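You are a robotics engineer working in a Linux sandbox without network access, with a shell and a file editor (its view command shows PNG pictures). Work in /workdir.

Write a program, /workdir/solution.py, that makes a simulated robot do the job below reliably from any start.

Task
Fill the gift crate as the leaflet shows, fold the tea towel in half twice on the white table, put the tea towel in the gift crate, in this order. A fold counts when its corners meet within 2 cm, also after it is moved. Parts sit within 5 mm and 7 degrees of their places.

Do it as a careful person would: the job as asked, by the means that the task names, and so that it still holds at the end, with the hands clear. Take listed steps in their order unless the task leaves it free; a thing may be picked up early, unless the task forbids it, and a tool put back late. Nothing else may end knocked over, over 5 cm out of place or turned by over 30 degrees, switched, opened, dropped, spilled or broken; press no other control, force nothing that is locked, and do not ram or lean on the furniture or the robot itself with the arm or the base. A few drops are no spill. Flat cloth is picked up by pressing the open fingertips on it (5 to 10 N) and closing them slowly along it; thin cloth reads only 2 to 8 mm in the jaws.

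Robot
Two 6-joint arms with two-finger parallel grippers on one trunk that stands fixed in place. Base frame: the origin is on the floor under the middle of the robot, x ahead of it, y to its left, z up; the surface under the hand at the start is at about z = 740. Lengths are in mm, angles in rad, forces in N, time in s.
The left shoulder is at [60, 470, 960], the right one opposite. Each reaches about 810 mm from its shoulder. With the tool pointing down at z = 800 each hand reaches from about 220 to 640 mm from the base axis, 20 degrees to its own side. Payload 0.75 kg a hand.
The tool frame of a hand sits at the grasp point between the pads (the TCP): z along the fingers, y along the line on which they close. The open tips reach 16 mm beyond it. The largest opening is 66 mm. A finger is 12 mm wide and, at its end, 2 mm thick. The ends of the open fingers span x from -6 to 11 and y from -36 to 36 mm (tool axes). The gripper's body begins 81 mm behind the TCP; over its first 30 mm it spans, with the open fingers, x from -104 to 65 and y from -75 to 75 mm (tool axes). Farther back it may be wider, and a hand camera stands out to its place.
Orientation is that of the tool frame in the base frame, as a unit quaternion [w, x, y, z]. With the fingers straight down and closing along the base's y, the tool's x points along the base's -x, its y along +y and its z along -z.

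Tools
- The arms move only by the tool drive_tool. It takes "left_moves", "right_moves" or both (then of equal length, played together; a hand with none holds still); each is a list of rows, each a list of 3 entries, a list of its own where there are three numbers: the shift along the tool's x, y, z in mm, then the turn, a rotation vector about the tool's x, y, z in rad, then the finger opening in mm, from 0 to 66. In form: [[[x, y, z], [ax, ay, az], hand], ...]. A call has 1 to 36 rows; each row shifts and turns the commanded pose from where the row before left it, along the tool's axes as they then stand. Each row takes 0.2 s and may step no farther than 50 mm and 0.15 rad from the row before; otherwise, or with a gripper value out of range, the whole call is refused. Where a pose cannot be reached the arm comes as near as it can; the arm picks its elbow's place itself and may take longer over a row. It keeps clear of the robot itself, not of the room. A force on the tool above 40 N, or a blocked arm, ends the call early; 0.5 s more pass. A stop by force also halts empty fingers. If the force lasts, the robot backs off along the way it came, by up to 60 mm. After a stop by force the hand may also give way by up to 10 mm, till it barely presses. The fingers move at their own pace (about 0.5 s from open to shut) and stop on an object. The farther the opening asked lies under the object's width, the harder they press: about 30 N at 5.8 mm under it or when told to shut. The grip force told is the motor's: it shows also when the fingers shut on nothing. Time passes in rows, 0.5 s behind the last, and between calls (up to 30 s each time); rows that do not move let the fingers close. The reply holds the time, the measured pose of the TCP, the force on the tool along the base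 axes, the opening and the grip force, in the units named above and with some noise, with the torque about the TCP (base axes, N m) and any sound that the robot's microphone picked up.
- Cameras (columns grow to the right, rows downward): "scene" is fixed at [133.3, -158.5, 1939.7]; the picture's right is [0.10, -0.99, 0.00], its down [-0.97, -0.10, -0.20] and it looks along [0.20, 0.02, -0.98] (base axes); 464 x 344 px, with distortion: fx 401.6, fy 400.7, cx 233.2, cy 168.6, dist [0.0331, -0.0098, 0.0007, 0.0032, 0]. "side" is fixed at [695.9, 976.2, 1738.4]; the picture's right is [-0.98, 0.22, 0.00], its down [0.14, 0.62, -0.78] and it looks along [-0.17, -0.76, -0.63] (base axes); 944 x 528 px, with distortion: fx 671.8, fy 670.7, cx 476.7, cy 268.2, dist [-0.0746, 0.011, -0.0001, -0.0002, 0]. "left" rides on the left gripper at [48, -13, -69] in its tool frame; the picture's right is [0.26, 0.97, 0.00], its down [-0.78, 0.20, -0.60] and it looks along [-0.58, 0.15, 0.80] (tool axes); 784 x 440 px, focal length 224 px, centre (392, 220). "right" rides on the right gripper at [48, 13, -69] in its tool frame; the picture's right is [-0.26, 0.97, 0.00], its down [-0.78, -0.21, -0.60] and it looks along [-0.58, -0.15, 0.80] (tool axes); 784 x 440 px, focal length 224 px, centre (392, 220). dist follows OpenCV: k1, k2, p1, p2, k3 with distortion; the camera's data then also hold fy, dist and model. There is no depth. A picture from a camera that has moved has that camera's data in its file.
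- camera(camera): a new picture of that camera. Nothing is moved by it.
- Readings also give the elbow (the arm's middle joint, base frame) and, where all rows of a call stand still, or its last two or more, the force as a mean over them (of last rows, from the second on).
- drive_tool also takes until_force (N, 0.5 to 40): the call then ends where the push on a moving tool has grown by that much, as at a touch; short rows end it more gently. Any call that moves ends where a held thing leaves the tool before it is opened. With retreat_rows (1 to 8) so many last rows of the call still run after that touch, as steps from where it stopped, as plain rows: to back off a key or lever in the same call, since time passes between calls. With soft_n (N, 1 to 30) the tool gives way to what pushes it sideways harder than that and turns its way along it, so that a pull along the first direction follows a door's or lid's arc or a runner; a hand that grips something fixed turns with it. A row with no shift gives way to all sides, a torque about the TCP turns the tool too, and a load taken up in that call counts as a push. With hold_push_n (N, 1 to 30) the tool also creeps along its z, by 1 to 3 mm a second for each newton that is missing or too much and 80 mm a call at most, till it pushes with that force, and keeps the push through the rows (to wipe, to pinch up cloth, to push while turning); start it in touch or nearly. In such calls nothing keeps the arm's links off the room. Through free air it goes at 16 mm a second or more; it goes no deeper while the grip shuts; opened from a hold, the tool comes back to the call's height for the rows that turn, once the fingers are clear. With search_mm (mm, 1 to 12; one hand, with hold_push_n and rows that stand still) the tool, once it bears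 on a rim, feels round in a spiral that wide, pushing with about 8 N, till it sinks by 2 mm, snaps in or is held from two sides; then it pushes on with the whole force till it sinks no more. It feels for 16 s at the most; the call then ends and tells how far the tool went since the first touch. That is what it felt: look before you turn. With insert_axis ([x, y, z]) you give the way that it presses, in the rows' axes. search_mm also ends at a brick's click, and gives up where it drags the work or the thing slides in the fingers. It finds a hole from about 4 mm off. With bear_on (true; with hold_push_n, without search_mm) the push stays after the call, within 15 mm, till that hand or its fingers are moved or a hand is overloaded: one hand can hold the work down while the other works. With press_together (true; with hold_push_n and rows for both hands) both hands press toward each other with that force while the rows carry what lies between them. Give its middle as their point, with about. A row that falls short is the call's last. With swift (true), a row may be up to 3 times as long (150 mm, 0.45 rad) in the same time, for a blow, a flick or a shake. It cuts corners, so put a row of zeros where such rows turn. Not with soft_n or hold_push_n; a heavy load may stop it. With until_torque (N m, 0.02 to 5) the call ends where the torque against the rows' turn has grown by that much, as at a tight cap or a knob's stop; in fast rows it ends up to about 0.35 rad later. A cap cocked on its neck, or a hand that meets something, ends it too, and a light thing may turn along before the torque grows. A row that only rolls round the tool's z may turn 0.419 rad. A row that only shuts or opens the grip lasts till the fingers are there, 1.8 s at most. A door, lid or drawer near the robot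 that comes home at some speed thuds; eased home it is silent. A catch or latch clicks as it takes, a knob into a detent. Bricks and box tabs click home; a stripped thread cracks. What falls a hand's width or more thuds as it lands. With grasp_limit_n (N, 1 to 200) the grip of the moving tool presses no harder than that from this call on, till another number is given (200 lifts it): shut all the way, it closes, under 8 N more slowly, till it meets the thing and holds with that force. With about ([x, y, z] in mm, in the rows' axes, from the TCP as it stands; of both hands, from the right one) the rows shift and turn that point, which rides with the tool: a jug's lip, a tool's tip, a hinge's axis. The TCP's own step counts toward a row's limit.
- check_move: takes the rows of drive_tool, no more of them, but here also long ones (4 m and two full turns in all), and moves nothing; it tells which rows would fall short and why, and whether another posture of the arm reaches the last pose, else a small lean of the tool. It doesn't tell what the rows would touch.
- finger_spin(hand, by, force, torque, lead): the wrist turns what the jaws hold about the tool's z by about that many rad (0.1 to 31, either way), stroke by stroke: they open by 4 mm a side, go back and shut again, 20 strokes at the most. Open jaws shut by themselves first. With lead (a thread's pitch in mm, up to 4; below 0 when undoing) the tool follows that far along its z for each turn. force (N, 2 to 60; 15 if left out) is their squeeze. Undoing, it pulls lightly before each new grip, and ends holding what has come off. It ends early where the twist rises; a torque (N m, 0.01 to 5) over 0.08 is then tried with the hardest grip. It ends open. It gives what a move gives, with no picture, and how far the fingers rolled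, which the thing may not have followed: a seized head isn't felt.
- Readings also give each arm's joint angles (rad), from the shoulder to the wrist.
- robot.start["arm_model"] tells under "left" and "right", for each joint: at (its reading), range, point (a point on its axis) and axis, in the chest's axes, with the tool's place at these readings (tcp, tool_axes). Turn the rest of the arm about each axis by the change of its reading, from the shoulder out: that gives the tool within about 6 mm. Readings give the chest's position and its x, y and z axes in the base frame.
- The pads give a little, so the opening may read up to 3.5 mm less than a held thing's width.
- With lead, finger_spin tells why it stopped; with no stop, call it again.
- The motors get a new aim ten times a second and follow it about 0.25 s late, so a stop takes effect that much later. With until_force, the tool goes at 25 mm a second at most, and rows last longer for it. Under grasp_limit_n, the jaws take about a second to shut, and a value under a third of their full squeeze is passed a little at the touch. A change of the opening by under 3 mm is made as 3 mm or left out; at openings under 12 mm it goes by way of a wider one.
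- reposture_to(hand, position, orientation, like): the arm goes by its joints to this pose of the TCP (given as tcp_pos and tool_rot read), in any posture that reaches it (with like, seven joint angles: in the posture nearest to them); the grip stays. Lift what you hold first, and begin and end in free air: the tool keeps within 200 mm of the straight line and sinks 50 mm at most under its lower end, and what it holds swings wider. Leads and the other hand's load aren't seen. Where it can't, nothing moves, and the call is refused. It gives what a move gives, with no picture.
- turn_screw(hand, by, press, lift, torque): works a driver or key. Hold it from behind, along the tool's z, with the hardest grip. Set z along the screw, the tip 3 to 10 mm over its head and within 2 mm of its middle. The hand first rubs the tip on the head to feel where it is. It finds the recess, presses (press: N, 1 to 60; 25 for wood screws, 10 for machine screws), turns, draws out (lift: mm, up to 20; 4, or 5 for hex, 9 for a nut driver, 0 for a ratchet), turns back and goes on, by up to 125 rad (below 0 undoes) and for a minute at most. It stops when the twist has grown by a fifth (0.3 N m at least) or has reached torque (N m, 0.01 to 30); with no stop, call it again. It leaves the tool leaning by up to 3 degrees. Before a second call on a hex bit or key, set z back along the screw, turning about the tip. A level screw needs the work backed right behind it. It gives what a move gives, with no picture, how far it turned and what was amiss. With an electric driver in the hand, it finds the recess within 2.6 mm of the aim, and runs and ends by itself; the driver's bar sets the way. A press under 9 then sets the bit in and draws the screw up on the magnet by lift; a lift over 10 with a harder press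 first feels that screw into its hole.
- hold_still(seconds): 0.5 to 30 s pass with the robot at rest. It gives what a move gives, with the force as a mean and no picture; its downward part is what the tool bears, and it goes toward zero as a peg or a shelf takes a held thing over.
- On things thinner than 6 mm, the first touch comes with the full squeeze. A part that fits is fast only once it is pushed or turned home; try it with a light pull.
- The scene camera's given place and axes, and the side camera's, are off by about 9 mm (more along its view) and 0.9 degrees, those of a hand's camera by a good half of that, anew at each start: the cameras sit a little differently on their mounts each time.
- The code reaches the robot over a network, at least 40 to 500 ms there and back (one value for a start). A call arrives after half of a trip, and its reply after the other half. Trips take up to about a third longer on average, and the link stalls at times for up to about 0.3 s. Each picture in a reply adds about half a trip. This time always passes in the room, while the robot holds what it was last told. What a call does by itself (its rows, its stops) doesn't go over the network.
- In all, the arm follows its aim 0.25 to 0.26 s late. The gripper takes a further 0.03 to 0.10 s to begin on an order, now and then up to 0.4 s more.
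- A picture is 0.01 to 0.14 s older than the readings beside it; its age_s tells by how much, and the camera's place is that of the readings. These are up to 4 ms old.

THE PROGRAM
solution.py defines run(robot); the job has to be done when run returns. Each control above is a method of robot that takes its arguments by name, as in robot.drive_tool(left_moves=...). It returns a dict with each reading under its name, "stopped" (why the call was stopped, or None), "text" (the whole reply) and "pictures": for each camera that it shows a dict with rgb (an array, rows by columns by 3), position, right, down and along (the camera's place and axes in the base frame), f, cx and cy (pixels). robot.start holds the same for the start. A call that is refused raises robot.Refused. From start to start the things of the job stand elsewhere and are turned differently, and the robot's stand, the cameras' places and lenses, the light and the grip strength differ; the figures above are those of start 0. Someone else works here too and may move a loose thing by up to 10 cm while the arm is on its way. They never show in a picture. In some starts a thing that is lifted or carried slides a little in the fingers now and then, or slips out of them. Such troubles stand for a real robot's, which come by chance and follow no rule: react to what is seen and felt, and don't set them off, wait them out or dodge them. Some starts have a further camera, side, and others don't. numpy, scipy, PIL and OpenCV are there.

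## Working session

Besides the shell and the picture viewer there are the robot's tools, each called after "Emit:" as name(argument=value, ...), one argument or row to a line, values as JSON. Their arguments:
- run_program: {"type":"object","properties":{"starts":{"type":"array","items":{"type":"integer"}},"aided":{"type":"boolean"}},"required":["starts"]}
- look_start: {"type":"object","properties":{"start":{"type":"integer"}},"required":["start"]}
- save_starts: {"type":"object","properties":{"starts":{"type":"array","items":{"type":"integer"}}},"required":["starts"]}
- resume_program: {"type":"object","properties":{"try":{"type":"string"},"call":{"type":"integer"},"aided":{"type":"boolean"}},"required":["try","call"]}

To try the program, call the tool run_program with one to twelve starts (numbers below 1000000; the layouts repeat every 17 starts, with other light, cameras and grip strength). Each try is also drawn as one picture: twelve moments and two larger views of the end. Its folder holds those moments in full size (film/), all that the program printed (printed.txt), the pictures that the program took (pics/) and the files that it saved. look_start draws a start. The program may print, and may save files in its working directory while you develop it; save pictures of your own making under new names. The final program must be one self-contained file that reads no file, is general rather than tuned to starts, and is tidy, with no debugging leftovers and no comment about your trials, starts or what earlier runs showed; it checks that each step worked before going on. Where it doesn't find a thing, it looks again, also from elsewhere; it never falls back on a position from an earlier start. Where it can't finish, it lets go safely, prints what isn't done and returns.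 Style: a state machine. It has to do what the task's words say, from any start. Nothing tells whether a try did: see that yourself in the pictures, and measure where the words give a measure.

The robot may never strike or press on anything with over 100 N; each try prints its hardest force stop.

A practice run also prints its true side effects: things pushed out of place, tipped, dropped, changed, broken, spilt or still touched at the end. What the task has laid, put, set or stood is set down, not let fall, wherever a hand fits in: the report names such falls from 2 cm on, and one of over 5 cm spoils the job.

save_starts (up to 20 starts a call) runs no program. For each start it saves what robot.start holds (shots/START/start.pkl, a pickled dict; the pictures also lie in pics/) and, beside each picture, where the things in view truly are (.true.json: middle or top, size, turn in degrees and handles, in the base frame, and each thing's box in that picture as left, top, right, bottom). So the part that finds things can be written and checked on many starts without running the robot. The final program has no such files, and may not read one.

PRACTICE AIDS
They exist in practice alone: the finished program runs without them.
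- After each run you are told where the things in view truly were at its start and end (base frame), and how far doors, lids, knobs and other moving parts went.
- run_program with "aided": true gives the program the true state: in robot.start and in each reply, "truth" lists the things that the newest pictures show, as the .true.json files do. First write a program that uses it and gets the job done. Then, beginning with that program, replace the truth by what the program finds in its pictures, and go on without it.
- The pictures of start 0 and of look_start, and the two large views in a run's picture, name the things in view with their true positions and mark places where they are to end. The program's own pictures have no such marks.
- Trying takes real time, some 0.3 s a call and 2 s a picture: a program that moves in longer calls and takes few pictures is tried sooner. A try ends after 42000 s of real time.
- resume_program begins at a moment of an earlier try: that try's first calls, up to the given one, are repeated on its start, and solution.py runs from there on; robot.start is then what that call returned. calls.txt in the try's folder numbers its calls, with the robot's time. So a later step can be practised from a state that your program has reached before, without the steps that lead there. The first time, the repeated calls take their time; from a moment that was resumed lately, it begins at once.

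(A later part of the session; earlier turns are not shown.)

```bash
cd /workdir; cat exp/dev.py exp/full.py; cat tmp/ut.py; cat tmp/f1a.py; cat src/b_view.py | sed -n 1,240p
```

```text
NAMES = {'red jar': 'rhubarb sauce jar', 'purple jar': 'chia jam jar', 'yellow jar': 'maple syrup jar', 'green jar': 'chutney jar', 'divider': 'crate divider', 'spoon': 'jam spoon', 'dipper': 'syrup dipper'}
def g6(g): return np.r_[g[:3], g[3:] / DEG].round(1)
def gs(g): return '%s/%d/w%d' % (apply(g.tool, TIP).round(), round(math.acos(-g.tool[2, 2]) / DEG), g.width)
def err(part, T):
    t = LOG.truth.get(NAMES.get(part.name))
    if not t: return '--'
    return np.r_[apply(T, part.model.high * UP / 2) - t['centre'], wrap(heading(T[:3, 0]) / DEG - t['yaw'], 180) * (part.turns is TWOFOLD), math.acos(min(1, T[2, 2])) / DEG, t['tilt']].round(1)
def seat_err(part):
    t, c = LOG.truth.get(NAMES.get(part.name)), LOG.truth.get('gift crate')
    if not t: return '--'
    C = level(at_height(c['centre'], 740), c['yaw'] * DEG)
    return np.r_[apply(inv(C @ part.home), t['centre']) - part.model.high * UP / 2, wrap(t['yaw'] - c['yaw'], 180), t['tilt']].round(1)
def rel_err(b, part, T):
    t, c = LOG.truth.get(NAMES.get(part.name)), LOG.truth.get('gift crate')
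    if not t: return '--'
    return (apply(inv(b.crate) @ T, part.model.high * UP / 2) - apply(inv(level(at_height(c['centre'], 740), c['yaw'] * DEG)), t['centre'])).round(1)
def own(): return np.array(LOG.truth['tea towel']['own_corners'])
def gaps(): C = own(); return [int(norm(C[i] - C[j])) for i, j in ((0, 3), (1, 2), (0, 1), (2, 3), (0, 2), (1, 3))]
def checkpoint(job):
    "save what is needed to resume"
    b = job.bench
    dbg('==', job.state.name)
    d = dict(state=job.state.name, err=[o.error for o in (b.scene, b.left, b.right)], seat=[a.seat for a in b.arms],
             arm=[(a.command, a.opening, a.aim, a.trim, a.play) for a in b.arms], crate=b.crate if CRATE in b.marks else None,
             fix=list(b.fixtures.values()), crate_place=job.crate_place, heap=b.heap[0][0].parts[0] if b.heap else None, edges=b.edges,
             parts=[dict(p.__dict__, model=None, grips=None, turns=None, arm=p.arm and p.arm.side, grip=p.grip and p.grips.index(p.grip)) for p in b.parts],
             part=job.packer.part and job.packer.part.name,
             folder={k: [tuple(c) for c in v] if k == 'corners' and v else v for k, v in job.folder.__dict__.items() if k not in ('bench', 'left', 'right', 'yaws', 'pinches') and not callable(v)}, pinches={a.side: tuple(y) for a, y in job.folder.pinches.items()}, yaws={a.side: y for a, y in job.folder.yaws.items()})
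    with contextlib.suppress(Exception): _pk.dumps(d); _cps[LOG.n] = d; _pk.dump(_cps, open('cp.pkl', 'wb'))
_cps = {}
def restore(robot, run, n):
    d = _pk.load(open('/workdir/runs/%s/cp.pkl' % run, 'rb'))[n]
    now = robot.start
    first = _pk.load(open('/workdir/shots/0/start.pkl', 'rb'))
    robot.start = first; job = Job(robot); b = job.bench; robot.start = dict(now, pictures=now.get('pictures') or {})
    b.survey = Survey()
    for o, e, s in zip((b.scene, b.left, b.right), d['err'], (SCENE_SPREAD, ARM_SPREAD, ARM_SPREAD)):
        o.error = e; b.survey.register(o, s); b.survey.add([o], lambda x, e=e, s=s: (x - e) / s * 30)
    for a, s, c in zip(b.arms, d['seat'], d['arm']):
        a.read(now if 'left_tcp_pos' in now else robot.hold_still(seconds=0.5)); a.seat = s; a.command, a.opening, a.aim, a.trim, a.play = c
    b.marks[CRATE] = m = b.survey.landmark(d['crate']); b.survey.add([m], lambda e: e / vec(.5, .5, .003))
    b.fixtures = dict(zip((HOLDER, LEAFLET, BLOCK), d['fix'] + [d['parts'][-1]['pose']])); b.heap = [] if d["heap"] is None else [(Solid(d["heap"]), pose())]; b.edges = d['edges']
    for p, q in zip(b.parts, d['parts']):
        p.__dict__.update({k: v for k, v in q.items() if k in ('pose', 'last', 'in_hand', 'packed', 'home')})
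        p.arm = q['arm'] and getattr(b, q['arm']); p.grip = None if q['grip'] is None else p.grips[min(q['grip'], len(p.grips) - 1)]
        if p.name == d['part']: job.packer.part = p
    job.folder.__dict__.update(d['folder']); job.folder.yaws = {getattr(b, k): v for k, v in d['yaws'].items()}
    job.folder.corners = [Corner(*c) for c in d['folder'].get('corners') or []]
    job.folder.pinches = {getattr(b, k): Pinch(*v) for k, v in d.get('pinches', {}).items()}
    for (k, (T, w)), p in zip(sorted(d.get('grips', {}).items()), FLAT_PINCHES):
        job.folder.pinches[getattr(b, k)] = p._replace(point=vec(1, 1, 0) * (6 + w / 2) - p.away * w / 2, opening=w)
    job.state = State[d['state']]; job.crate_place = d.get('crate_place')
    return job
def guarded(f):
    try: f()
    except Exception as e:
        import traceback; dbg(traceback.format_exc()); print(repr(e)[:200])
def auto_restore(robot):
    import glob
    now = robot.start
    for fn in sorted(glob.glob('/workdir/runs/0[2-9]*/cp.pkl')):
        try: cps = _pk.load(open(fn, 'rb'))
        except Exception: continue
        f = open(fn.replace('cp.pkl', 'log.pkl'), 'rb'); last = hit = None
        while True:
            try: n, name, kw, r, t = _pk.load(f)
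            except Exception: break
            last = r if 'left_tcp_pos' in r else last
            if n in cps and abs(last['time_s'] - now.get('time_s', last['time_s'])) < 4:
                if 'left_tcp_pos' not in now: now = robot.start = robot.hold_still(seconds=0.5)
                if all(norm(np.subtract(last[k], now[k])) < 1.2 for k in ('left_tcp_pos', 'right_tcp_pos')):
                    hit = n
        if hit is not None: dbg('restored', fn, hit); job = restore(robot, fn.split('/')[-2], hit); job.bench.look(); return job
FILM = 0
def film(f, paths):
    "play a pinch in pieces, with pictures"
    if FILM and len(paths[0].rows) > 9:
        for k in (-5, -2):
            heads = []
            for p in paths: h = copy.copy(p); h.rows, p.rows = p.rows[:k], p.rows[k:]; heads.append(h)
            f.play(*heads); [f.bench.look(p.arm) for p in paths]; dbg('   film', *[(p.arm.width, tips(p.arm).round(1), round(p.arm.force[2])) for p in paths], *own())
def side_view():
    with contextlib.suppress(Exception): LOG.camera(camera='side')
def more(*a): pass
def portrait(f, four, crate=False):
    "close pictures of the stacked corners"
    b = f.bench
    if not hasattr(LOG, 'n'): return
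    C = own(); middle = at_height(np.mean(LOG.truth['tea towel']['corners'], 0), 745)
    todo = list(zip(b.arms, f.corners))[:2 - four]
    if crate: todo = [(b.right, Corner(at_height(C.mean(0), 750), unit(at_height(middle - C.mean(0), 0))))]
    with contextlib.suppress(Trouble):
        for arm, c in todo:
            for point, h in ((middle, 270), (c.tip + 55 * c.inward, 230), (c.tip + 45 * c.inward, 165))[arm is b.right and not crate:3 - crate]:
                b.go(arm, overhead(arm, point, h), OPEN); b.look(arm); dbg('  portrait', 'crate' if crate else 'F2' if four else 'F1', arm.side, h, c.tip.round(), c.inward)
            b.move(b.aside(arm))
ORDER = [None]
def stack():
    "F1: top minus bottom corner at (left, right); later: L2, L3, L4 minus L1, and the largest gap"
    C = own()
    if len(C) < 4: return ''
    D = np.linalg.norm(C[:, None] - C[None], axis=-1)
    if ORDER[0] is None: return gaps()
    l1, l2, l3, l4 = ORDER[0]; r = lambda v: tuple(int(round(x)) for x in v)
    if D[l1, l4] > 100: return 'left %s right %s' % (r(C[l2] - C[l1]), r(C[l3] - C[l4]))
    return 'L2 %s L3 %s L4 %s max %d' % (r(C[l2] - C[l1]), r(C[l3] - C[l1]), r(C[l4] - C[l1]), D.max())
def note(self, frame, *words, cams=None):
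    b = self.bench
    [b.look(a) for a in cams or b.arms]
    C = apply(inv(frame), own() + (3, -2, 0))
    dbg(*words, [a.width for a in b.arms], *[tuple(int(x) for x in c.round()) for c in (C[list(ORDER[0])] if ORDER[0] and len(C) == 4 else C)], stack())
_first_fold = Folder.first_fold
def first_fold(self):
    C = own()
    if len(C) == 4:
        o = np.argsort(C[:, 2]); low, high = sorted(o[:2], key=lambda i: -C[i, 1]), sorted(o[2:], key=lambda i: -C[i, 1])
        ORDER[0] = low[0], high[0], high[1], low[1]; dbg('F1 order', *ORDER[0])
    return _first_fold(self)
Folder.first_fold = first_fold

import os
K = int((os.getcwd().split('start') + ['0'])[1] or 0)
LEAD[0] = 5.0 * (K % 2)
_give_up = Job.give_up
def run(robot):
    def go():
        job = Job(robot)
        def give_up(reason):
            dbg('GIVE UP', reason)
            p = job.packer.part
            if p is None or job.state is State.SURVEY: return _give_up(job, reason)
            with contextlib.suppress(Trouble):
                if p.arm: job.packer.put_away(p)
            p.arm, p.packed, job.state = None, True, State.NEXT_PART; job.run()
        job.give_up = give_up
        job.run()
    guarded(go)
import re,sys,glob,numpy as np
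rows=[]
for d in sorted(sum([glob.glob('runs/%s*'%a) for a in sys.argv[1:]],[])):
    L=open(d+'/dbg.txt').read().replace('np.float64','').split('\n')
    for i in [k for k,l in enumerate(L) if re.search(' place (spoon|dipper)',l)]:
        j=next((k for k in range(i,len(L)) if '==' in L[k]),len(L)); B=L[i:j]
        s=[k for k,l in enumerate(B) if ' sink ' in l]
        if not s: continue
        hops=[]
        for k in s:
            h=' '.join(B[k].split()[3:5])
            if h not in hops: hops.append(h)
        ld=[l for l in B[:s[0]] if ' load ' in l][-2:]
        o=''
        for l in ld:
            a=[np.array(x.split(),float) for x in re.findall(r'\[([-\d. ]+)\]',l[l.index('load'):])]
            w=l[l.index('load'):].split()
            if len(a)<3: continue
            o+=' | %s n%2s m%4s foot(%4.1f %4.1f) tilt %.1f/%d rel(%4.1f %4.1f)'%(w[1][0],w[4],w[5],a[0][0]+a[0][4]*1.35,a[0][1]-a[0][3]*1.35,a[1][4],a[1][5],*a[2][:2])
        rows.append((len(hops)>1,L[i].split()[3][0],d[5:8]+d[-3:],len(hops)-1,o))
for r in sorted(rows):
    if r[0] or hash(r[2])%4==0: print(*r[1:])
import re,sys,glob,numpy as np
for d in sorted(sum([glob.glob('runs/%s*'%a) for a in sys.argv[1:]],[])):
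    L=open(d+'/dbg.txt').read().replace('np.float64','').split('\n')
    for i in [k for k,l in enumerate(L) if 'F1 order' in l]:
        j=max(k for k in range(i) if '== TAKE_END' in L[k])
        pre=[l for l in L[j:i]]
        cs=[re.search(r'corner (\w+) (\w+) (\[.*?\]) (-?\d+) (\d+) true (\[.*?\])',l) for l in pre[:12]]
        cs=['%s b%s %s'%(m[1][0],m[5],re.sub(r'[\s.]+',' ',m[6])) for m in cs if m]
        w=[re.search(r'lifted (\[.*?\])',l)[1] for l in pre if 'lifted' in l]
        post=L[i:i+30]
        un=[l.split('unpinched')[1] for l in post if 'F1 unpinched' in l]; fo=[l[l.index('left'):] for l in post if 'FOLDED' in l]
        c2=[re.search(r'corner (\w+) (\w+) (\[.*?\]) (-?\d+) (\d+) true (\[.*?\])',l) for l in post[:10]]
        c2=['%s%s b%s %s'%(m[1][0],m[2][0],m[5],re.sub(r'[\s.]+',' ',m[6])) for m in c2 if m]
        print(d[-3:],'take',*cs,*w,'| lay',*c2,'|',*[re.sub(r'left|right| ','',x) for x in un+fo])


# --------------------------------------------------------------------------
# Pictures, and fitting the edges of a model to them
# --------------------------------------------------------------------------

TABLE = 740.0
# Direction (degrees) in the plane of log red and log blue over green, its tolerance, and full strength.
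HUES = {"red": (2, 13, 0.7), "purple": (66, 18, 0.5), "yellow": (-83, 11, 0.6), "green": (-148, 25, 0.4),
        "wood": (-50, 24, 0.24), "cream": (-80, 35, 0.14)}


def camera_pose(picture):
    axes = np.column_stack([picture["right"], picture["down"], picture["along"]])
    return pose(picture["position"], Rotation.from_matrix(axes).as_matrix())


def sample(image, pixels, outside=0):
    """Bilinear lookup of an image at an array of pixel places."""
    flat = np.clip(np.nan_to_num(pixels), -1e4, 1e4).astype(np.float32).reshape(-1, 2)
    padded = np.pad(flat, ((0, 512 - len(flat) % 512), (0, 0))).reshape(-1, 512, 2)
    values = cv2.remap(image, padded, None, cv2.INTER_LINEAR, borderValue=(outside,) * 4)
    values = values.reshape((-1,) + image.shape[2:])[:len(flat)]
    return values.reshape(np.shape(pixels)[:-1] + image.shape[2:])


class View:
    """A picture with its camera. `hidden` marks what the robot itself covers."""

    def __init__(self, picture, T=None, tints=None):
        self.tints = [] if tints is None else tints  # how white has looked in this camera's pictures
        self.rgb = np.asarray(picture["rgb"], np.float32)
        self.T = camera_pose(picture) if T is None else T
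        self.focal = vec(picture["f"], picture.get("fy", picture["f"]))
        self.centre = vec(picture["cx"], picture["cy"]) - 0.5
        self.dist = np.asarray(picture.get("dist", np.zeros(5)), float)
        self.hidden = np.zeros(self.rgb.shape[:2], np.uint8)

    @property
    def eye(self):
        return self.T[:3, 3]

    def project(self, points):
        c = (np.asarray(points, float) - self.eye) @ self.T[:3, :3]
        u = np.clip(c[..., :2] / np.maximum(c[..., 2:], 1e-3), -30, 30)
        if self.dist.any():
            k1, k2, p1, p2, k3 = self.dist
            x, y = u[..., :1], u[..., 1:]
            r = np.minimum(x * x + y * y, 1.5)
            skew = np.concatenate([2 * p1 * x * y + p2 * (r + 2 * x * x),
                                   p1 * (r + 2 * y * y) + 2 * p2 * x * y], -1)
            u = u * (1 + r * (k1 + r * (k2 + r * k3))) + skew
        return u * self.focal + self.centre

    def rays(self, pixels):
        u = (np.asarray(pixels, float) - self.centre) / self.focal
        if self.dist.any():
            u = cv2.undistortPoints(u.reshape(-1, 1, 2), np.eye(3), self.dist).reshape(u.shape)
        return unit(np.concatenate([u, np.ones_like(u[..., :1])], -1) @ self.T[:3, :3].T)

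    def on_plane(self, pixels, point, normal=UP):
        d = self.rays(pixels)
        return self.eye + d * (((point - self.eye) @ normal) / (d @ normal))[..., None]

    def on_level(self, pixels, z):
        return self.on_plane(pixels, z * UP)

    def shows(self, points):
        return sample(self.hidden, self.project(points), outside=255) == 0

    def cover(self, parts, margin=0):
        """A mask of the pixels that convex parts take up."""
        mask = np.zeros_like(self.hidden)
        for part in parts:
            depth = (part - self.eye) @ self.T[:3, 2] - 8
            front, back = depth > 0, depth <= 0
            share = depth[front, None] / (depth[front, None] - depth[back])
            cuts = part[front, None] + share[..., None] * (part[back] - part[front, None])
            if front.any():
                pixels = self.project(np.vstack([part[front], cuts.reshape(-1, 3)]))
                hull = cv2.convexHull(np.round(pixels).astype(np.int32))
                cv2.fillConvexPoly(mask, hull, 255)
                cv2.polylines(mask, [hull], True, 255, 2 * margin + 1)
        return mask

    def shades(self):
        """Log colours, counted from the white of the table."""
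        spots = floor_plan((260, -250), (620, 400), 6, TABLE).reshape(-1, 3)
        colours = sample(self.rgb, self.project(spots[self.shows(spots)]))
        if len(colours) < 500:
            colours = self.rgb[self.hidden == 0][::20]
        palest = colours.min(1)
        white = np.median(colours[palest >= np.percentile(palest, 65)], 0)
        self.tints.append(np.log((white + 1) / (white[1] + 1)))
        usual = np.median(self.tints, 0)
        white = (white[1] + 1) * np.exp(np.clip(self.tints[-1], usual - 0.05, usual + 0.05))
        return np.log(cv2.GaussianBlur(self.rgb, (0, 0), 0.6) / white + np.float32(0.04))

    def likeness(self, colour, where=...):
        """For each pixel, from 0 to 1, how much it has one of the HUES."""
        (hue, width, strength), shades = HUES[colour], self.shades[where]
        red, blue = (shades[..., i] - shades[..., 1] for i in (0, 2))
        off = abs(wrap(np.arctan2(blue, red) - hue * DEG)) / DEG
        return ramp(off, 1.6 * width, width) * ramp(np.hypot(red, blue), 0.4 * strength, strength)

    def read(self, image, points):
        """The values of an image of this view at points, not a number where they are out of sight."""
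        return sample(np.where(self.hidden, np.nan, image).astype(np.float32), self.project(points), np.nan)


def floor_plan(low, high, cell, z):
    """A level grid of points; the first index runs along x."""
    x, y = np.meshgrid(np.arange(low[0], high[0], cell), np.arange(low[1], high[1], cell), indexing="ij")
    return np.stack([x, y, np.full(x.shape, z)], -1).astype(float)


def behind_boxes(eye, points, boxes):
    """Which points are covered, seen from the eye, by axis-parallel boxes (low, high corner)."""
    boxes = np.asarray(boxes, float)
    d = (eye - points)[:, None] + 1e-9
    t0 = (boxes[:, 0] + 0.15 - points[:, None]) / d
    t1 = (boxes[:, 1] - 0.15 - points[:, None]) / d
    enter, leave = np.minimum(t0, t1).max(-1), np.maximum(t0, t1).min(-1)
    return ((enter < leave) & (leave > 0) & (enter < 1)).any(1)


def arc(centre, radius, count, first=0.0, last=2 * math.pi):
    """Short edges along a level circle, anticlockwise."""
    angles = np.linspace(first, last, count + 1)
    radius = radius * (1 + (angles[1] - angles[0]) ** 2 / 11)
    p = np.asarray(centre, float) + radius * np.array([toward(a) for a in angles])
    return np.stack([p[:-1], p[1:]], 1)


# How the colour left of an edge differs from that on its right.
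ANY = vec(0, 0, 0)
LIGHTER = vec(0.4, 0.4, 0.2)
DARKER = -LIGHTER
WARMER = vec(1.2, 0.3, -1.5)


class EdgeFit:
    """Finds the parameters that lay a model's edges onto those in a picture.

    `edges(x)` gives the edges (n, 2, 3) for parameters x, and `spread` is how far x may
    lie from zero. The result is `x`, its information matrix `info`, and the `share` of
    the `count` edges in sight that lie on an edge of the picture.
    """

    def __init__(self, view, edges, tones, spread, contrast=0.03):
        self.view, self.edges, self.contrast = view, edges, contrast
        self.spread = np.asarray(spread, float)
        self.x = np.zeros(len(spread))
        self.tones = np.broadcast_to(tones, (len(edges(self.x)), 3))
        self.info = np.zeros((len(spread),) * 2)
        self.share, self.count, self.score = 0.0, 0, 0.0
        self.random = np.random.default_rng(0)
        for scale in (1.0, 0.3):
            if not self.measure(scale):
                return
            self.search(scale)
        for _ in range(2):
            if not self.measure(0.0):
                return
            self.refine()

    def measure(self, scale):
        """Edge strength across each edge in sight, and how the edge moves with x."""
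        view, edges = self.view, self.edges(self.x)
        ends = view.project(edges)
        along = ends[:, 1] - ends[:, 0]
        use = view.shows(edges).all(1) & view.shows(edges.mean(1)) & (np.hypot(*along.T) > 0.7)
        self.used, self.count = use, int(use.sum())
        if self.count < 5:
            self.share = 0.0
            return False
        ends, along = ends[use], along[use]
        left = unit(along[:, ::-1] * (1, -1))
        moved = [view.project(self.edges(self.x + d)[use]).mean(1) for d in np.diag(self.spread * 1e-3)]
        self.slope = ((np.array(moved) - ends.mean(1)) * left).sum(-1).T / 1e-3
        self.reach = int(np.clip(3 * scale * np.linalg.norm(self.slope, axis=1).max(), 0, 70)) + 7
        spots = ends[:, :1] + np.linspace(0.1, 0.9, 7)[:, None] * along[:, None]
        offsets = np.arange(-self.reach, self.reach + 0.1, 0.5)
        spots = spots[:, :, None] + offsets[:, None] * left[:, None, None]
        colours = sample(view.rgb, spots).mean(1)
        covered = ndimage.maximum_filter1d(sample(view.hidden, spots, outside=255).max(1), 7) > 0
        level = ndimage.uniform_filter1d(colours.mean(-1), 41, mode="nearest") + 20
        change = 2 * ndimage.gaussian_filter1d(colours, 1.5, axis=1, order=1) / level[..., None]
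        tones = self.tones[use]
        signed = np.einsum("ikc,ic->ik", change, tones)
        either = np.hypot(change @ LIGHTER, change @ WARMER)
        self.strength = np.where(tones.any(1)[:, None], np.maximum(signed, 0), either) * ~covered
        self.covered = covered
        return True

    def search(self, scale):
        """Annealed random search for the best overall match."""
        merit = self.strength ** 2 / (self.strength ** 2 + (2 * self.contrast) ** 2)
        merit = (merit - 0.7 * ndimage.uniform_filter1d(merit, 25, mode="nearest")) * ~self.covered
        here = self.x / self.spread
        stiffness = self.slope.T @ self.slope / self.count
        rows = np.arange(self.count) * merit.shape[1]
        tries = self.random.normal(size=(4000, len(here))) * scale * 1.2
        tries[0] = 0
        for blur in (4.0, 2.5, 1.6, 1.0, 0.6):
            blur = min(blur, self.reach / 8)
            field = ndimage.gaussian_filter1d(ndimage.maximum_filter1d(merit, 2 * int(blur) + 1), 1.5 * blur)
            jitter = np.linalg.cholesky(np.linalg.inv(stiffness / (0.5 * blur) ** 2 + np.eye(len(here)) * 9))
            for _ in range(2):
                index = np.clip(2 * (tries @ self.slope.T + self.reach) + 0.5, 0, merit.shape[1] - 1)
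                score = field.ravel()[index.astype(int) + rows].mean(1) - 0.003 * ((here + tries) ** 2).sum(1)
                best = tries[np.argsort(-score)[:100]]
                offspring = np.repeat(best, 10, 0)
                tries = np.vstack([best, offspring + self.random.normal(size=offspring.shape) @ jitter.T])
        self.x = (here + best[0]) * self.spread

    def refine(self):
        """Robust least squares on the nearest strong edge."""
        s, rows = self.strength, np.arange(self.count)
        offsets = np.arange(s.shape[1]) / 2 - self.reach
        peaks = (s >= np.roll(s, 1, 1)) & (s > np.roll(s, -1, 1))
        k = np.clip((s * peaks * np.exp(-offsets ** 2 / 8)).argmax(1), 1, s.shape[1] - 2)
        before, top, after = s[rows, k - 1], s[rows, k], s[rows, k + 1]
        found = offsets[k] + np.clip(0.25 * (after - before) / (2 * top - before - after + 1e-9), -0.3, 0.3)
        trust = top ** 2 / (top ** 2 + self.contrast ** 2)
        # Blur lets a thing seem to swell or shrink, which is one more unknown.
        slope, here = np.c_[self.slope, np.full(self.count, 0.3)], np.r_[self.x / self.spread, 0]
        step = np.zeros(len(here))
        for width in (2.0, 1.2, 0.8, 0.6):
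            weight = trust / (1 + ((found - slope @ step) / width) ** 2) ** 2 / 0.5 ** 2
            info = (slope.T * weight) @ slope
            step = np.linalg.solve(info + np.eye(len(here)), slope.T @ (weight * found) - here)
        self.x = (here + step)[:-1] * self.spread
        info = info - np.outer(info[-1], info[-1]) / (info[-1, -1] + 1)
        self.info = info[:-1, :-1] / np.outer(self.spread, self.spread)
        self.miss = found - slope @ step
        self.matched = (abs(self.miss) < 1.0) & (top > 0.6 * self.contrast)
        self.share = float(self.matched.mean())
        self.score = float((trust * np.exp(-self.miss ** 2)).mean())
```

```bash
cd /workdir
python tmp/f1a.py 054 060 | cut -c1-260; cat lib0.py | head -40; cat exp/logger.py
```

```text
170 take l b3 [-1 2 1 ] r b2 [-7 4 1 ] [2.0, 2.0] | lay lF b3 [-3 2 1 ] rT b5 [-4 -4 1 ] | (10,-1,2)(-4,11,1) (6,-2,2)(-5,10,1)
171 take l b2 [-1 0 1 ] r b8 [-1 -3 1 ] [2.3, 2.3] | lay lT b3 [ 4 1 11 ] rF b2 [-0 0 1 ] | (0,4,1)(-5,4,2) (-1,4,1)(-4,3,2)
172 take l b2 [3 4 1 ] r b9 [4 3 4 ] [2.2, 2.2] | lay lT b4 [6 3 8 ] rT b2 [2 4 1 ] | (2,1,1)(-5,2,4) (-14,-2,-1)(-9,3,4)
173 take l b2 [-0 -2 1 ] r b8 [ 1 -4 1 ] [2.2, 2.2] | lay lF b4 [ 6 -2 12 ] rF b3 [-1 -2 1 ] | (4,0,2)(16,0,3) (0,0,2)(14,-1,3)
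175 take l b2 [-4 -2 1 ] r b8 [-1 -0 1 ] [2.3, 2.1] | lay lT b2 [0 1 8 ] rT b1 [-3 0 1 ] | (1,2,0)(1,1,2) (2,1,1)(0,1,2)
177 take l b3 [ 5 -2 1 ] r b9 [ 5 -2 1 ] [2.1, 2.1] | lay lF b1 [ 4 -2 2 ] rT b1 [1 1 1 ] | (-3,0,4)(-2,3,2) (-4,2,2)(-2,3,2)
178 take l b4 [-0 1 1 ] r b8 [1 1 1 ] [2.1, 1.9] | lay lT b3 [-1 1 1 ] rT b0 [-4 2 1 ] | (8,-5,1)(17,-1,5) (2,-5,1)(2,1,3)
181 take l b5 [ 4 -2 1 ] r b9 [ 3 -2 2 ] [2.1, 2.1] | lay lT b3 [ 3 -3 5 ] rF b3 [2 1 1 ] | (1,2,1)(12,10,3) (-7,1,2)(-7,16,5)
185 take l b1 [0 1 1 ] r b8 [ 3 -1 1 ] [2.1, 2.1] | lay lF b3 [ 2 -1 1 ] rT b3 [3 3 1 ] | (-1,-2,1)(-7,0,1) (-6,-2,1)(-7,-1,2)
186 take l b6 [-1 2 7 ] r b8 [-1 0 1 ] [2.1, 2.1] | lay lT b1 [-2 2 3 ] rT b1 [-4 2 1 ] | (-2,4,1)(-5,1,2) (-6,3,2)(-5,0,2)
187 take l b2 [-3 1 1 ] r b8 [-1 -0 1 ] [2.1, 1.4] | lay lF b7 [2 6 1 ] rT b3 [-3 4 1 ] | (1,-3,2)(9,-2,2) (-1,-2,2)(8,-4,2)
189 take l b1 [1 5 1 ] r b8 [6 1 3 ] [2.2, 1.9] | lay lT b1 [ 6 6 11 ] rT b1 [2 4 1 ] | (-9,-1,3)(-7,1,4) (-11,-1,3)(-7,0,4)
191 take l b2 [1 2 1 ] r b9 [ 5 -2 1 ] [2.0, 2.4] | lay lT b1 [2 0 3 ] rF b3 [4 1 1 ] | (6,7,-1)(-3,6,2) (4,7,0)(-4,6,3)
193 take l b3 [3 0 1 ] r b8 [ 7 -0 1 ] [2.3, 2.1] | lay lF b1 [1 4 6 ] rT b3 [ 6 -1 7 ] | (19,3,-6)(-6,5,0) (21,4,-5)(-6,5,0)
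194 take l b1 [4 0 1 ] r b8 [ 8 -1 1 ] [2.3, 2.3] | lay lF b6 [8 1 1 ] rT b2 [6 2 1 ] | (-2,-1,1)(-6,1,2) (-7,-1,1)(-7,-1,2)
196 take l b2 [-2 2 1 ] r b8 [1 0 1 ] [2.7, 1.9] | lay lT b3 [-2 -2 1 ] rT b0 [-1 2 1 ] | (16,-1,2)(19,-3,2) (11,-3,2)(13,-1,2)
197 take l b3 [0 4 1 ] r b8 [3 0 1 ] [2.2, 2.2] | lay lT b2 [-2 2 2 ] rF b0 [-1 1 1 ] | (9,-5,1)(2,3,2) (-4,-5,1)(0,1,2)
199 take l b4 [ 4 -2 1 ] r b8 [ 5 -4 1 ] [2.0, 2.0] | lay lT b2 [ 2 -3 2 ] rT b0 [ 1 -2 3 ] | (-3,4,1)(16,2,2) (-10,4,2)(-15,13,-1)
200 take l b2 [-0 3 1 ] r b9 [ 4 -1 1 ] [2.0, 2.0] | lay lT b2 [-0 2 2 ] rF b3 [1 3 1 ] | (0,-3,2)(7,-1,2) (-2,-3,1)(6,-2,2)
201 take l b1 [2 1 1 ] r b7 [ 5 -1 1 ] [2.1, 2.0] | lay lF b2 [ 2 -1 1 ] rF b3 [ 3 -1 1 ] | (-2,4,2)(4,4,3) (-2,2,2)(1,1,4)
202 take l b7 [5 4 1 ] r b2 [1 2 1 ] [2.1, 2.1] | lay lF b1 [3 2 2 ] rT b4 [4 4 1 ] | (37,0,2)(-1,4,3) (23,1,2)(-3,4,1)
220 take l b1 [-5 0 1 ] r b8 [-3 -1 1 ] [1.8, 2.2] | lay lF b4 [ 2 -1 8 ] rT b2 [-5 1 1 ] | (3,1,0)(-1,-1,2) (0,1,2)(-1,-2,2)
import pickle, json, glob, numpy as np, cv2
def load(s):
    st=pickle.load(open(f'shots/{s}/start.pkl','rb'))
    th={}
    for f in sorted(glob.glob(f'shots/{s}/pics/*.true.json')):
        for t in json.load(open(f))['things']:
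            th[t['name']+('_top' if 'top' in t else '')]=t
    return st,th
def save(n,im): cv2.imwrite(n,np.ascontiguousarray(im[...,::-1]) if im.ndim==3 else im)
def grid(ims,nc):
    h=max(i.shape[0] for i in ims);w=max(i.shape[1] for i in ims)
    nr=(len(ims)+nc-1)//nc
    o=np.zeros((h*nr,w*nc,3),np.uint8)
    for k,i in enumerate(ims):
        if i.ndim==2: i=np.dstack([i]*3)
        o[k//nc*h:k//nc*h+i.shape[0],k%nc*w:k%nc*w+i.shape[1]]=i
    return o
def runlog(d):
    out=[]
    with open(f'runs/{d}/log.pkl','rb') as f:
        while True:
            try: out.append(pickle.load(f))
            except EOFError: break
    return out
def views(d):
    "pictures with the last readings: list of (n, cam, pic, readings)"
    out=[];last=None
    for n,name,kw,r,t in runlog(d):
        if 'left_tcp_pos' in r: last=r
        for c,p in r['pictures'].items():
            out.append((n,c,dict(p,rgb=cv2.imread(f'runs/{d}/'+p['rgb'])[...,::-1].copy()),last))
    return out
def rd(f): return cv2.imread(f)[...,::-1].copy()
def up(im,k): return cv2.resize(np.ascontiguousarray(im),None,fx=k,fy=k,interpolation=cv2.INTER_CUBIC if k>1 else cv2.INTER_AREA)
np.set_printoptions(precision=2, suppress=True, linewidth=200)

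import pickle as _pk, time as _time
np.set_printoptions(precision=2, suppress=True, linewidth=200)
class _Log:
    def __init__(s, robot):
        s._r = robot; s.start = robot.start; s.Refused = robot.Refused; s.n = 0
        s.f = open('log.pkl', 'wb'); s.t0 = _time.time(); s.truth = {}; s.now = 0
        import os; os.makedirs('im', exist_ok=True)
        s._put('start', {}, robot.start)
    def _put(s, name, kw, r):
        d = dict(r); d['pictures'] = {}
        s.now = r.get('time_s', s.now)
        for t in r.get('truth') or []: s.truth[t['name'] + ('_top' if 'top' in t else '')] = t
        for c, p in (r.get('pictures') or {}).items():
            fn = 'im/%03d_%s.png' % (s.n, c); cv2.imwrite(fn, np.ascontiguousarray(p['rgb'][..., ::-1]))
            d['pictures'][c] = dict(p, rgb=fn)
        _pk.dump((s.n, name, kw, d, _time.time() - s.t0), s.f); s.f.flush()
    def __getattr__(s, name):
        def call(**kw):
            r = getattr(s._r, name)(**kw); s.n += 1; s._put(name, kw, r); return r
        return call
_run = run
def run(robot):
    global LOG
    LOG = _Log(robot); print('began', _time.strftime('%H:%M:%S'))
    try: _run(LOG)
    finally: print('ended', _time.strftime('%H:%M:%S'), 'real', round(_time.time() - LOG.t0), 'cpu', round(_time.process_time()), 'sim', LOG.now)
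_dbg = None
def dbg(*a):
    global _dbg
    if _dbg is None: _dbg = open('dbg.txt', 'w')
    print('[%d %.0fs]' % (LOG.n, LOG.now), *[round(float(x), 2) if isinstance(x, (float, np.floating)) else x for x in a], file=_dbg, flush=True)
_views = []
_look = Rig.look
def _look2(self, arm=None, alone=False):
    v = _look(self, arm, alone); v.n = LOG.n
    _views.append((LOG.n, v.placed, v.owner, v.T.copy(), np.packbits(v.hidden > 0), None if arm is None else arm.pose)); return v
Rig.look = _look2
_run2 = run
def run(robot):
    try: _run2(robot)
    finally: _pk.dump({n: (pl(o.error), T, h, P) for n, pl, o, T, h, P in _views}, open('views.pkl', 'wb'))
```

```bash
cd /workdir; for s in 187 191 193 194 196 197 201 202 220; do echo "--$s"; grep -E 'FOLDED|SHOVED|FLAT|DROPPED|CLAMPED|SPINE|HOVER|SET |LEFT OFF|STOWED' runs/060_start$s/dbg.txt | sed -E 's/np.float64//g; s/\[[0-9]+ [0-9]+s\] //; s/\[[^]]*\]//g; s/, /,/g; s/ +/ /g' | cut -c1-150; done
```

```text
--187
FOLDED left (-1,-2,2) right (8,-4,2)
SHOVED left (-3,1,1) right (-2,-8,2)
FLAT (295,0,1) (292,1,2) (0,-8,3) (2,0,1) left (-3,1,1) right (-2,-8,2)
DROPPED (292,4,1) (289,5,2) (24,-19,48) (31,-9,49) left (-3,1,1) right (-7,-11,-1)
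CLAMPED (292,4,1) (289,5,2) (4,-1,24) (9,8,28) left (-3,1,1) right (-4,-9,-4)
SPINE 135.51 (292,3,1) (289,4,2) (4,-5,28) (8,4,32) left (-3,1,1) right (-4,-9,-4)
HOVER (0,5,1) (-3,6,2) (-19,1,46) (-17,5,55) L2 (-3,1,1) L3 (-19,-5,45) L4 (-17,-1,54) max 56
SET (0,6,2) (-3,7,4) (-5,-1,29) (-3,2,40) L2 (-3,1,2) L3 (-5,-7,27) L4 (-3,-4,38) max 38
SET (-3,6,2) (-5,7,4) (-6,-2,29) (-4,0,41) L2 (-2,1,2) L3 (-2,-8,27) L4 (0,-6,39) max 39
LEFT OFF (-4,51,1) (-6,52,3) (-5,54,8) (-8,60,16) L2 (-2,1,2) L3 (-1,3,7) L4 (-4,9,15) max 17
FOLDED L2 (-2,1,2) L3 (-1,3,7) L4 (-4,9,15) max 17
== TAKE_FOLDED
STOWED L2 (6,-9,2) L3 (6,-7,9) L4 (2,-2,13) max 13
--191
FOLDED left (4,7,0) right (-4,6,3)
SHOVED left (7,-5,-1) right (7,3,3)
FLAT (300,0,2) (306,-5,1) (11,2,4) (3,-1,1) left (7,-5,-1) right (7,3,3)
DROPPED (293,3,2) (298,-2,2) (18,8,28) (29,8,5) left (6,-5,0) right (-11,0,23)
CLAMPED (293,3,2) (298,-2,2) (13,4,35) (7,4,24) left (6,-5,0) right (6,0,11)
SPINE 133.14 (293,-1,2) (299,-6,2) (13,1,38) (7,1,27) left (7,-5,0) right (6,0,11)
HOVER (-1,7,2) (5,2,2) (-32,0,43) (-18,-12,46) L2 (7,-5,0) L3 (-30,-9,41) L4 (-16,-20,44) max 55
SET (-2,-3,2) (5,-8,2) (-14,-4,32) (2,-15,33) L2 (7,-4,0) L3 (-12,-1,30) L4 (4,-12,31) max 35
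LEFT OFF (-1,-1,2) (6,-5,3) (-6,10,1) (2,3,16) L2 (7,-3,1) L3 (-6,11,-1) L4 (2,4,14) max 19
FOLDED L2 (7,-3,1) L3 (-6,11,-1) L4 (2,4,14) max 19
== TAKE_FOLDED
STOWED L2 (9,-6,1) L3 (-2,4,1) L4 (-2,4,13) max 19
--193
FOLDED left (21,4,-5) right (-6,5,0)
SHOVED left (13,-15,-5) right (3,8,0)
SHOVED left (16,-34,-5) right (10,9,-3)
FLAT (299,-3,7) (308,-39,2) (18,2,2) (6,-4,5) left (16,-34,-5) right (10,9,-3)
DROPPED (293,0,8) (300,-32,3) (21,9,7) (10,4,1) left (13,-30,-5) right (10,7,6)
CLAMPED (293,0,8) (300,-32,3) (17,6,29) (4,3,12) left (13,-30,-5) right (12,5,17)
SPINE 134.55 (294,-1,8) (301,-34,3) (18,3,32) (2,-3,19) left (13,-31,-5) right (14,9,13)
HOVER (6,2,7) (14,-30,3) (-36,2,40) (-16,-15,43) L2 (15,-30,-4) L3 (-41,-10,33) L4 (-17,-22,36) max 70
SET (6,2,8) (10,-30,4) (-18,-1,28) (4,-15,26) L2 (12,-30,-4) L3 (-23,-9,20) L4 (2,-17,18) max 47
LEFT OFF (10,4,4) (17,-28,4) (-12,6,3) (6,-2,6) L2 (15,-30,0) L3 (-21,-4,-1) L4 (-2,-7,2) max 44
FOLDED L2 (15,-30,0) L3 (-21,-4,-1) L4 (-2,-7,2) max 44
== TAKE_FOLDED
STOWED L2 (37,-12,-8) L3 (4,-20,-4) L4 (14,-10,-5) max 39
--194
FOLDED left (-7,-1,1) right (-7,-1,2)
SHOVED left (-1,7,1) right (-2,7,2)
FLAT (300,-9,1) (299,-2,2) (5,-3,3) (7,-10,1) left (-1,7,1) right (-2,7,2)
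DROPPED (293,-4,1) (292,3,2) (16,11,13) (25,-2,1) left (-1,7,1) right (-9,12,12)
CLAMPED (293,-4,1) (292,3,2) (7,10,31) (18,2,11) left (-1,7,1) right (-11,7,20)
SPINE 125.24 (290,-14,1) (290,-7,2) (8,7,34) (19,-3,14) left (0,7,1) right (-11,9,20)
HOVER (10,-1,1) (9,5,2) (-15,-5,55) (-28,-31,57) L2 (-2,6,1) L3 (-24,-8,54) L4 (-34,-35,56) max 75
SET (9,1,1) (8,8,2) (0,-4,32) (-12,-30,35) L2 (-2,7,1) L3 (-7,-7,31) L4 (-14,-35,34) max 54
SET (7,1,1) (6,7,2) (2,-6,36) (-10,-31,36) L2 (-2,6,1) L3 (-3,-7,35) L4 (-8,-35,35) max 53
LEFT OFF (5,38,1) (2,47,2) (5,48,4) (3,27,22) L2 (-5,8,1) L3 (-3,9,3) L4 (1,-11,21) max 28
FOLDED L2 (-5,8,1) L3 (-3,9,3) L4 (1,-11,21) max 28
== TAKE_FOLDED
STOWED L2 (-23,2,-14) L3 (-29,3,-8) L4 (-29,-2,-7) max 30
--196
FOLDED left (11,-3,2) right (13,-1,2)
SHOVED left (-4,-8,2) right (0,-12,1)
FLAT (295,1,1) (291,-8,3) (2,-12,3) (1,0,2) left (-4,-8,2) right (0,-12,1)
DROPPED (292,3,1) (284,-4,3) (9,-10,3) (12,5,11) left (-8,-7,2) right (-4,-14,-8)
CLAMPED (292,3,1) (284,-4,3) (-3,-10,16) (3,2,24) left (-8,-7,2) right (-7,-12,-8)
SPINE 124.46 (291,-1,2) (283,-7,3) (-2,-13,18) (4,-2,26) left (-8,-6,1) right (-6,-11,-8)
HOVER (0,-1,2) (-8,-7,3) (-17,-18,41) (-22,-15,55) L2 (-7,-7,1) L3 (-16,-18,39) L4 (-21,-15,53) max 58
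SET (2,-4,1) (-6,-10,3) (-1,-15,21) (-5,-15,37) L2 (-7,-7,2) L3 (-2,-12,20) L4 (-6,-12,36) max 38
LEFT OFF (1,-1,2) (-5,-9,3) (0,-8,9) (0,1,11) L2 (-6,-8,1) L3 (-1,-7,7) L4 (-1,2,9) max 13
FOLDED L2 (-6,-8,1) L3 (-1,-7,7) L4 (-1,2,9) max 13
== TAKE_FOLDED
STOWED L2 (2,10,4) L3 (12,-12,5) L4 (6,-2,7) max 24
--197
FOLDED left (-4,-5,1) right (0,1,2)
SHOVED left (-4,1,1) right (1,0,2)
FLAT (298,-3,1) (294,-2,2) (4,0,3) (3,0,1) left (-4,1,1) right (1,0,2)
DROPPED (292,1,1) (288,2,2) (29,14,16) (29,14,6) left (-4,1,1) right (0,0,10)
CLAMPED (292,1,1) (288,2,2) (13,9,34) (5,8,24) left (-4,1,1) right (8,1,10)
SPINE 136.23 (292,-3,1) (288,-2,2) (13,6,36) (4,3,28) left (-4,1,1) right (9,3,8)
HOVER (2,3,1) (-2,4,2) (-27,-4,48) (-13,-13,49) L2 (-4,1,1) L3 (-28,-10,47) L4 (-13,-17,48) max 55
SET (3,1,1) (-1,3,2) (-9,-5,32) (4,-11,28) L2 (-4,1,1) L3 (-11,-8,31) L4 (3,-12,27) max 33
LEFT OFF (-2,33,2) (-6,36,3) (-8,34,5) (6,27,9) L2 (-5,2,1) L3 (-7,0,3) L4 (8,-5,7) max 16
FOLDED L2 (-5,2,1) L3 (-7,0,3) L4 (8,-5,7) max 16
== TAKE_FOLDED
STOWED L2 (1,-4,2) L3 (0,-3,4) L4 (9,-7,4) max 12
--201
FOLDED left (-2,2,2) right (1,1,4)
SHOVED left (2,1,5) right (2,-2,4)
FLAT (298,-3,1) (300,-2,6) (9,-4,5) (7,-2,1) left (2,1,5) right (2,-2,4)
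DROPPED (289,2,1) (291,3,5) (12,-10,10) (11,-4,4) left (2,1,4) right (1,-6,6)
CLAMPED (290,2,1) (291,3,5) (3,-2,26) (0,-7,17) left (1,1,4) right (3,5,9)
SPINE 136.73 (289,-4,1) (291,-3,5) (5,-3,27) (2,-8,17) left (2,1,4) right (3,5,10)
HOVER (3,5,1) (5,6,5) (-12,-12,50) (-4,-26,53) L2 (2,1,4) L3 (-14,-18,49) L4 (-5,-32,52) max 61
SET (3,6,1) (5,7,5) (3,-11,33) (11,-26,35) L2 (2,1,4) L3 (2,-17,32) L4 (11,-31,34) max 47
SET (0,6,1) (2,6,6) (1,-10,33) (10,-25,35) L2 (2,0,5) L3 (3,-16,32) L4 (13,-30,34) max 47
LEFT OFF (-5,33,1) (-3,34,5) (-1,28,10) (9,18,15) L2 (2,2,4) L3 (5,-4,9) L4 (16,-13,14) max 24
FOLDED L2 (2,2,4) L3 (5,-4,9) L4 (16,-13,14) max 24
== TAKE_FOLDED
STOWED L2 (3,-1,6) L3 (4,-1,8) L4 (2,-2,16) max 16
--202
FOLDED left (23,1,2) right (-3,4,1)
SHOVED left (2,-22,2) right (4,3,1)
FLAT (300,-3,1) (301,-25,3) (12,1,2) (8,-1,1) left (2,-22,2) right (4,3,1)
DROPPED (297,-1,1) (297,-23,3) (39,11,26) (31,14,9) left (1,-22,2) right (9,-3,17)
CLAMPED (297,-1,1) (297,-23,3) (35,10,36) (22,12,35) left (1,-22,2) right (13,-1,1)
SPINE 125.16 (298,-8,1) (297,-29,4) (37,7,40) (24,9,38) left (0,-21,3) right (13,-1,2)
HOVER (14,-3,1) (13,-24,3) (-49,3,57) (-26,1,60) L2 (1,-21,2) L3 (-63,0,56) L4 (-40,0,59) max 86
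SET (16,-1,1) (16,-21,4) (-33,1,43) (-9,0,43) L2 (1,-20,3) L3 (-49,-2,42) L4 (-25,-1,42) max 65
SET (12,-1,1) (13,-18,4) (-33,0,43) (-9,0,43) L2 (3,-17,3) L3 (-45,-3,42) L4 (-21,-1,42) max 63
LEFT OFF (6,40,1) (11,33,5) (-30,58,8) (-20,58,10) L2 (6,-6,4) L3 (-38,15,7) L4 (-28,16,9) max 48
FOLDED L2 (6,-6,4) L3 (-38,15,7) L4 (-28,16,9) max 48
== TAKE_FOLDED
STOWED L2 (-3,-3,4) L3 (-47,-8,7) L4 (-54,-9,7) max 55
--220
FOLDED left (0,1,2) right (-1,-2,2)
SHOVED left (2,-1,2) right (-1,0,2)
FLAT (291,-1,3) (293,-2,5) (-4,-5,3) (-3,-5,1) left (2,-1,2) right (-1,0,2)
DROPPED (297,-2,3) (298,-2,5) (25,13,17) (27,14,16) left (1,0,2) right (-2,-1,1)
CLAMPED (297,-2,3) (298,-2,5) (13,8,38) (17,9,37) left (1,0,2) right (-4,-1,1)
FLAT (289,0,3) (290,0,5) (-2,-7,6) (2,-4,6) left (1,0,2) right (-4,-3,0)
DROPPED (282,4,3) (281,6,4) (22,-1,3) (25,-3,9) left (-1,2,1) right (-2,2,-6)
CLAMPED (283,4,3) (281,6,4) (-3,-8,31) (3,-9,27) left (-2,2,1) right (-6,1,4)
SPINE 139.81 (283,1,4) (282,2,5) (-2,-11,34) (3,-12,31) left (-1,1,1) right (-5,1,3)
HOVER (0,-2,4) (-1,0,5) (-20,-15,55) (-19,-21,52) L2 (-1,2,1) L3 (-20,-13,51) L4 (-19,-19,48) max 56
SET (-2,0,5) (-3,2,5) (-4,-13,36) (-3,-19,33) L2 (-1,2,0) L3 (-2,-13,31) L4 (-1,-19,28) max 35
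LEFT OFF (-3,2,3) (-4,4,4) (3,3,10) (1,-2,12) L2 (-1,2,1) L3 (6,1,7) L4 (4,-4,9) max 11
FOLDED L2 (-1,2,1) L3 (6,1,7) L4 (4,-4,9) max 11
== TAKE_FOLDED
STOWED L2 (2,-1,1) L3 (15,-2,9) L4 (6,-1,6) max 17
```

```bash
cd /workdir; cat tmp/pick.py | head -30; cat tmp/crop.py | head -40
```

```text
"pick.py RUNPREFIX ncols scale n n n ... -> tmp/a.png"
import cv2,numpy as np,glob,sys
run=glob.glob('runs/%s*'%sys.argv[1])[0];nc=int(sys.argv[2]);k=float(sys.argv[3]);a=[]
for n in sys.argv[4:]:
    if '_' in n: run=glob.glob('runs/%s*'%n)[0];continue
    lo,hi=(list(map(int,n.split('-')))*2)[:2] if '-' not in n else map(int,n.split('-'))
    for i in range(lo,hi+1):
        for fn in glob.glob(run+'/im/%03d_*.png'%i):
            x=cv2.imread(fn);s=min(784*k/x.shape[1],440*k/x.shape[0]);x=cv2.resize(x,None,fx=s,fy=s,interpolation=cv2.INTER_AREA)
            t=np.zeros((int(440*k)+1,int(784*k)+1,3),np.uint8);t[:x.shape[0],:x.shape[1]]=x
            cv2.putText(t,run.split('start')[-1]+':'+fn.split('/')[-1][:-4],(3,14),0,.5,(0,255,255),1);a.append(t)
while len(a)%nc:a.append(a[0]*0)
cv2.imwrite('tmp/a.png',np.vstack([np.hstack(a[i:i+nc]) for i in range(0,len(a),nc)]))
"crop.py ncols half zoom RUN n n RUN n ... : crops round the mean of the towel's own corners (or the fingertips with t prefix), turned upright"
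exec(open('exp/v2.py').read())
nc,half,k=int(sys.argv[1]),int(sys.argv[2]),float(sys.argv[3]);ims=[];todo=[]
for a in sys.argv[4:]:
    if 'start' in a: todo.append((a,[]))
    else: todo[-1][1].append(a)
for run,ns in todo:
    V=calviews(run,only=[int(n.split(':')[0]) for n in ns])
    for a in ns:
        n=int(a.split(':')[0]);v=V[n];C=np.array(v.truth['tea towel']['own_corners'])+(3,-2,0)
        c=C[[int(i) for i in a.split(':')[1]]].mean(0) if ':' in a else C.mean(0)
        u=v.project(c[None])[0].astype(int);im=rd(glob.glob('runs/%s/im/%03d_*.png'%(run,n))[0])
        im=np.pad(im,((300,300),(300,300),(0,0)))[u[1]+300-half:u[1]+300+half,u[0]+300-half:u[0]+300+half]
        im=cv2.resize(np.clip(im*min(2,215/np.percentile(im,92)),0,255).astype(np.uint8),None,fx=k,fy=k,interpolation=cv2.INTER_CUBIC)
        for i,p in enumerate((v.project(C)-u+half+.5)*k): cv2.circle(im,tuple(p.astype(int)),2,[(255,255,0),(0,0,255),(0,255,255),(0,255,0)][i],-1)
        im=im[::-1,::-1].copy();cv2.putText(im,run.split('start')[1]+':'+str(n),(3,15),0,.5,(255,255,0),1);ims.append(im)
save('tmp/a.png',grid(ims,nc))
```

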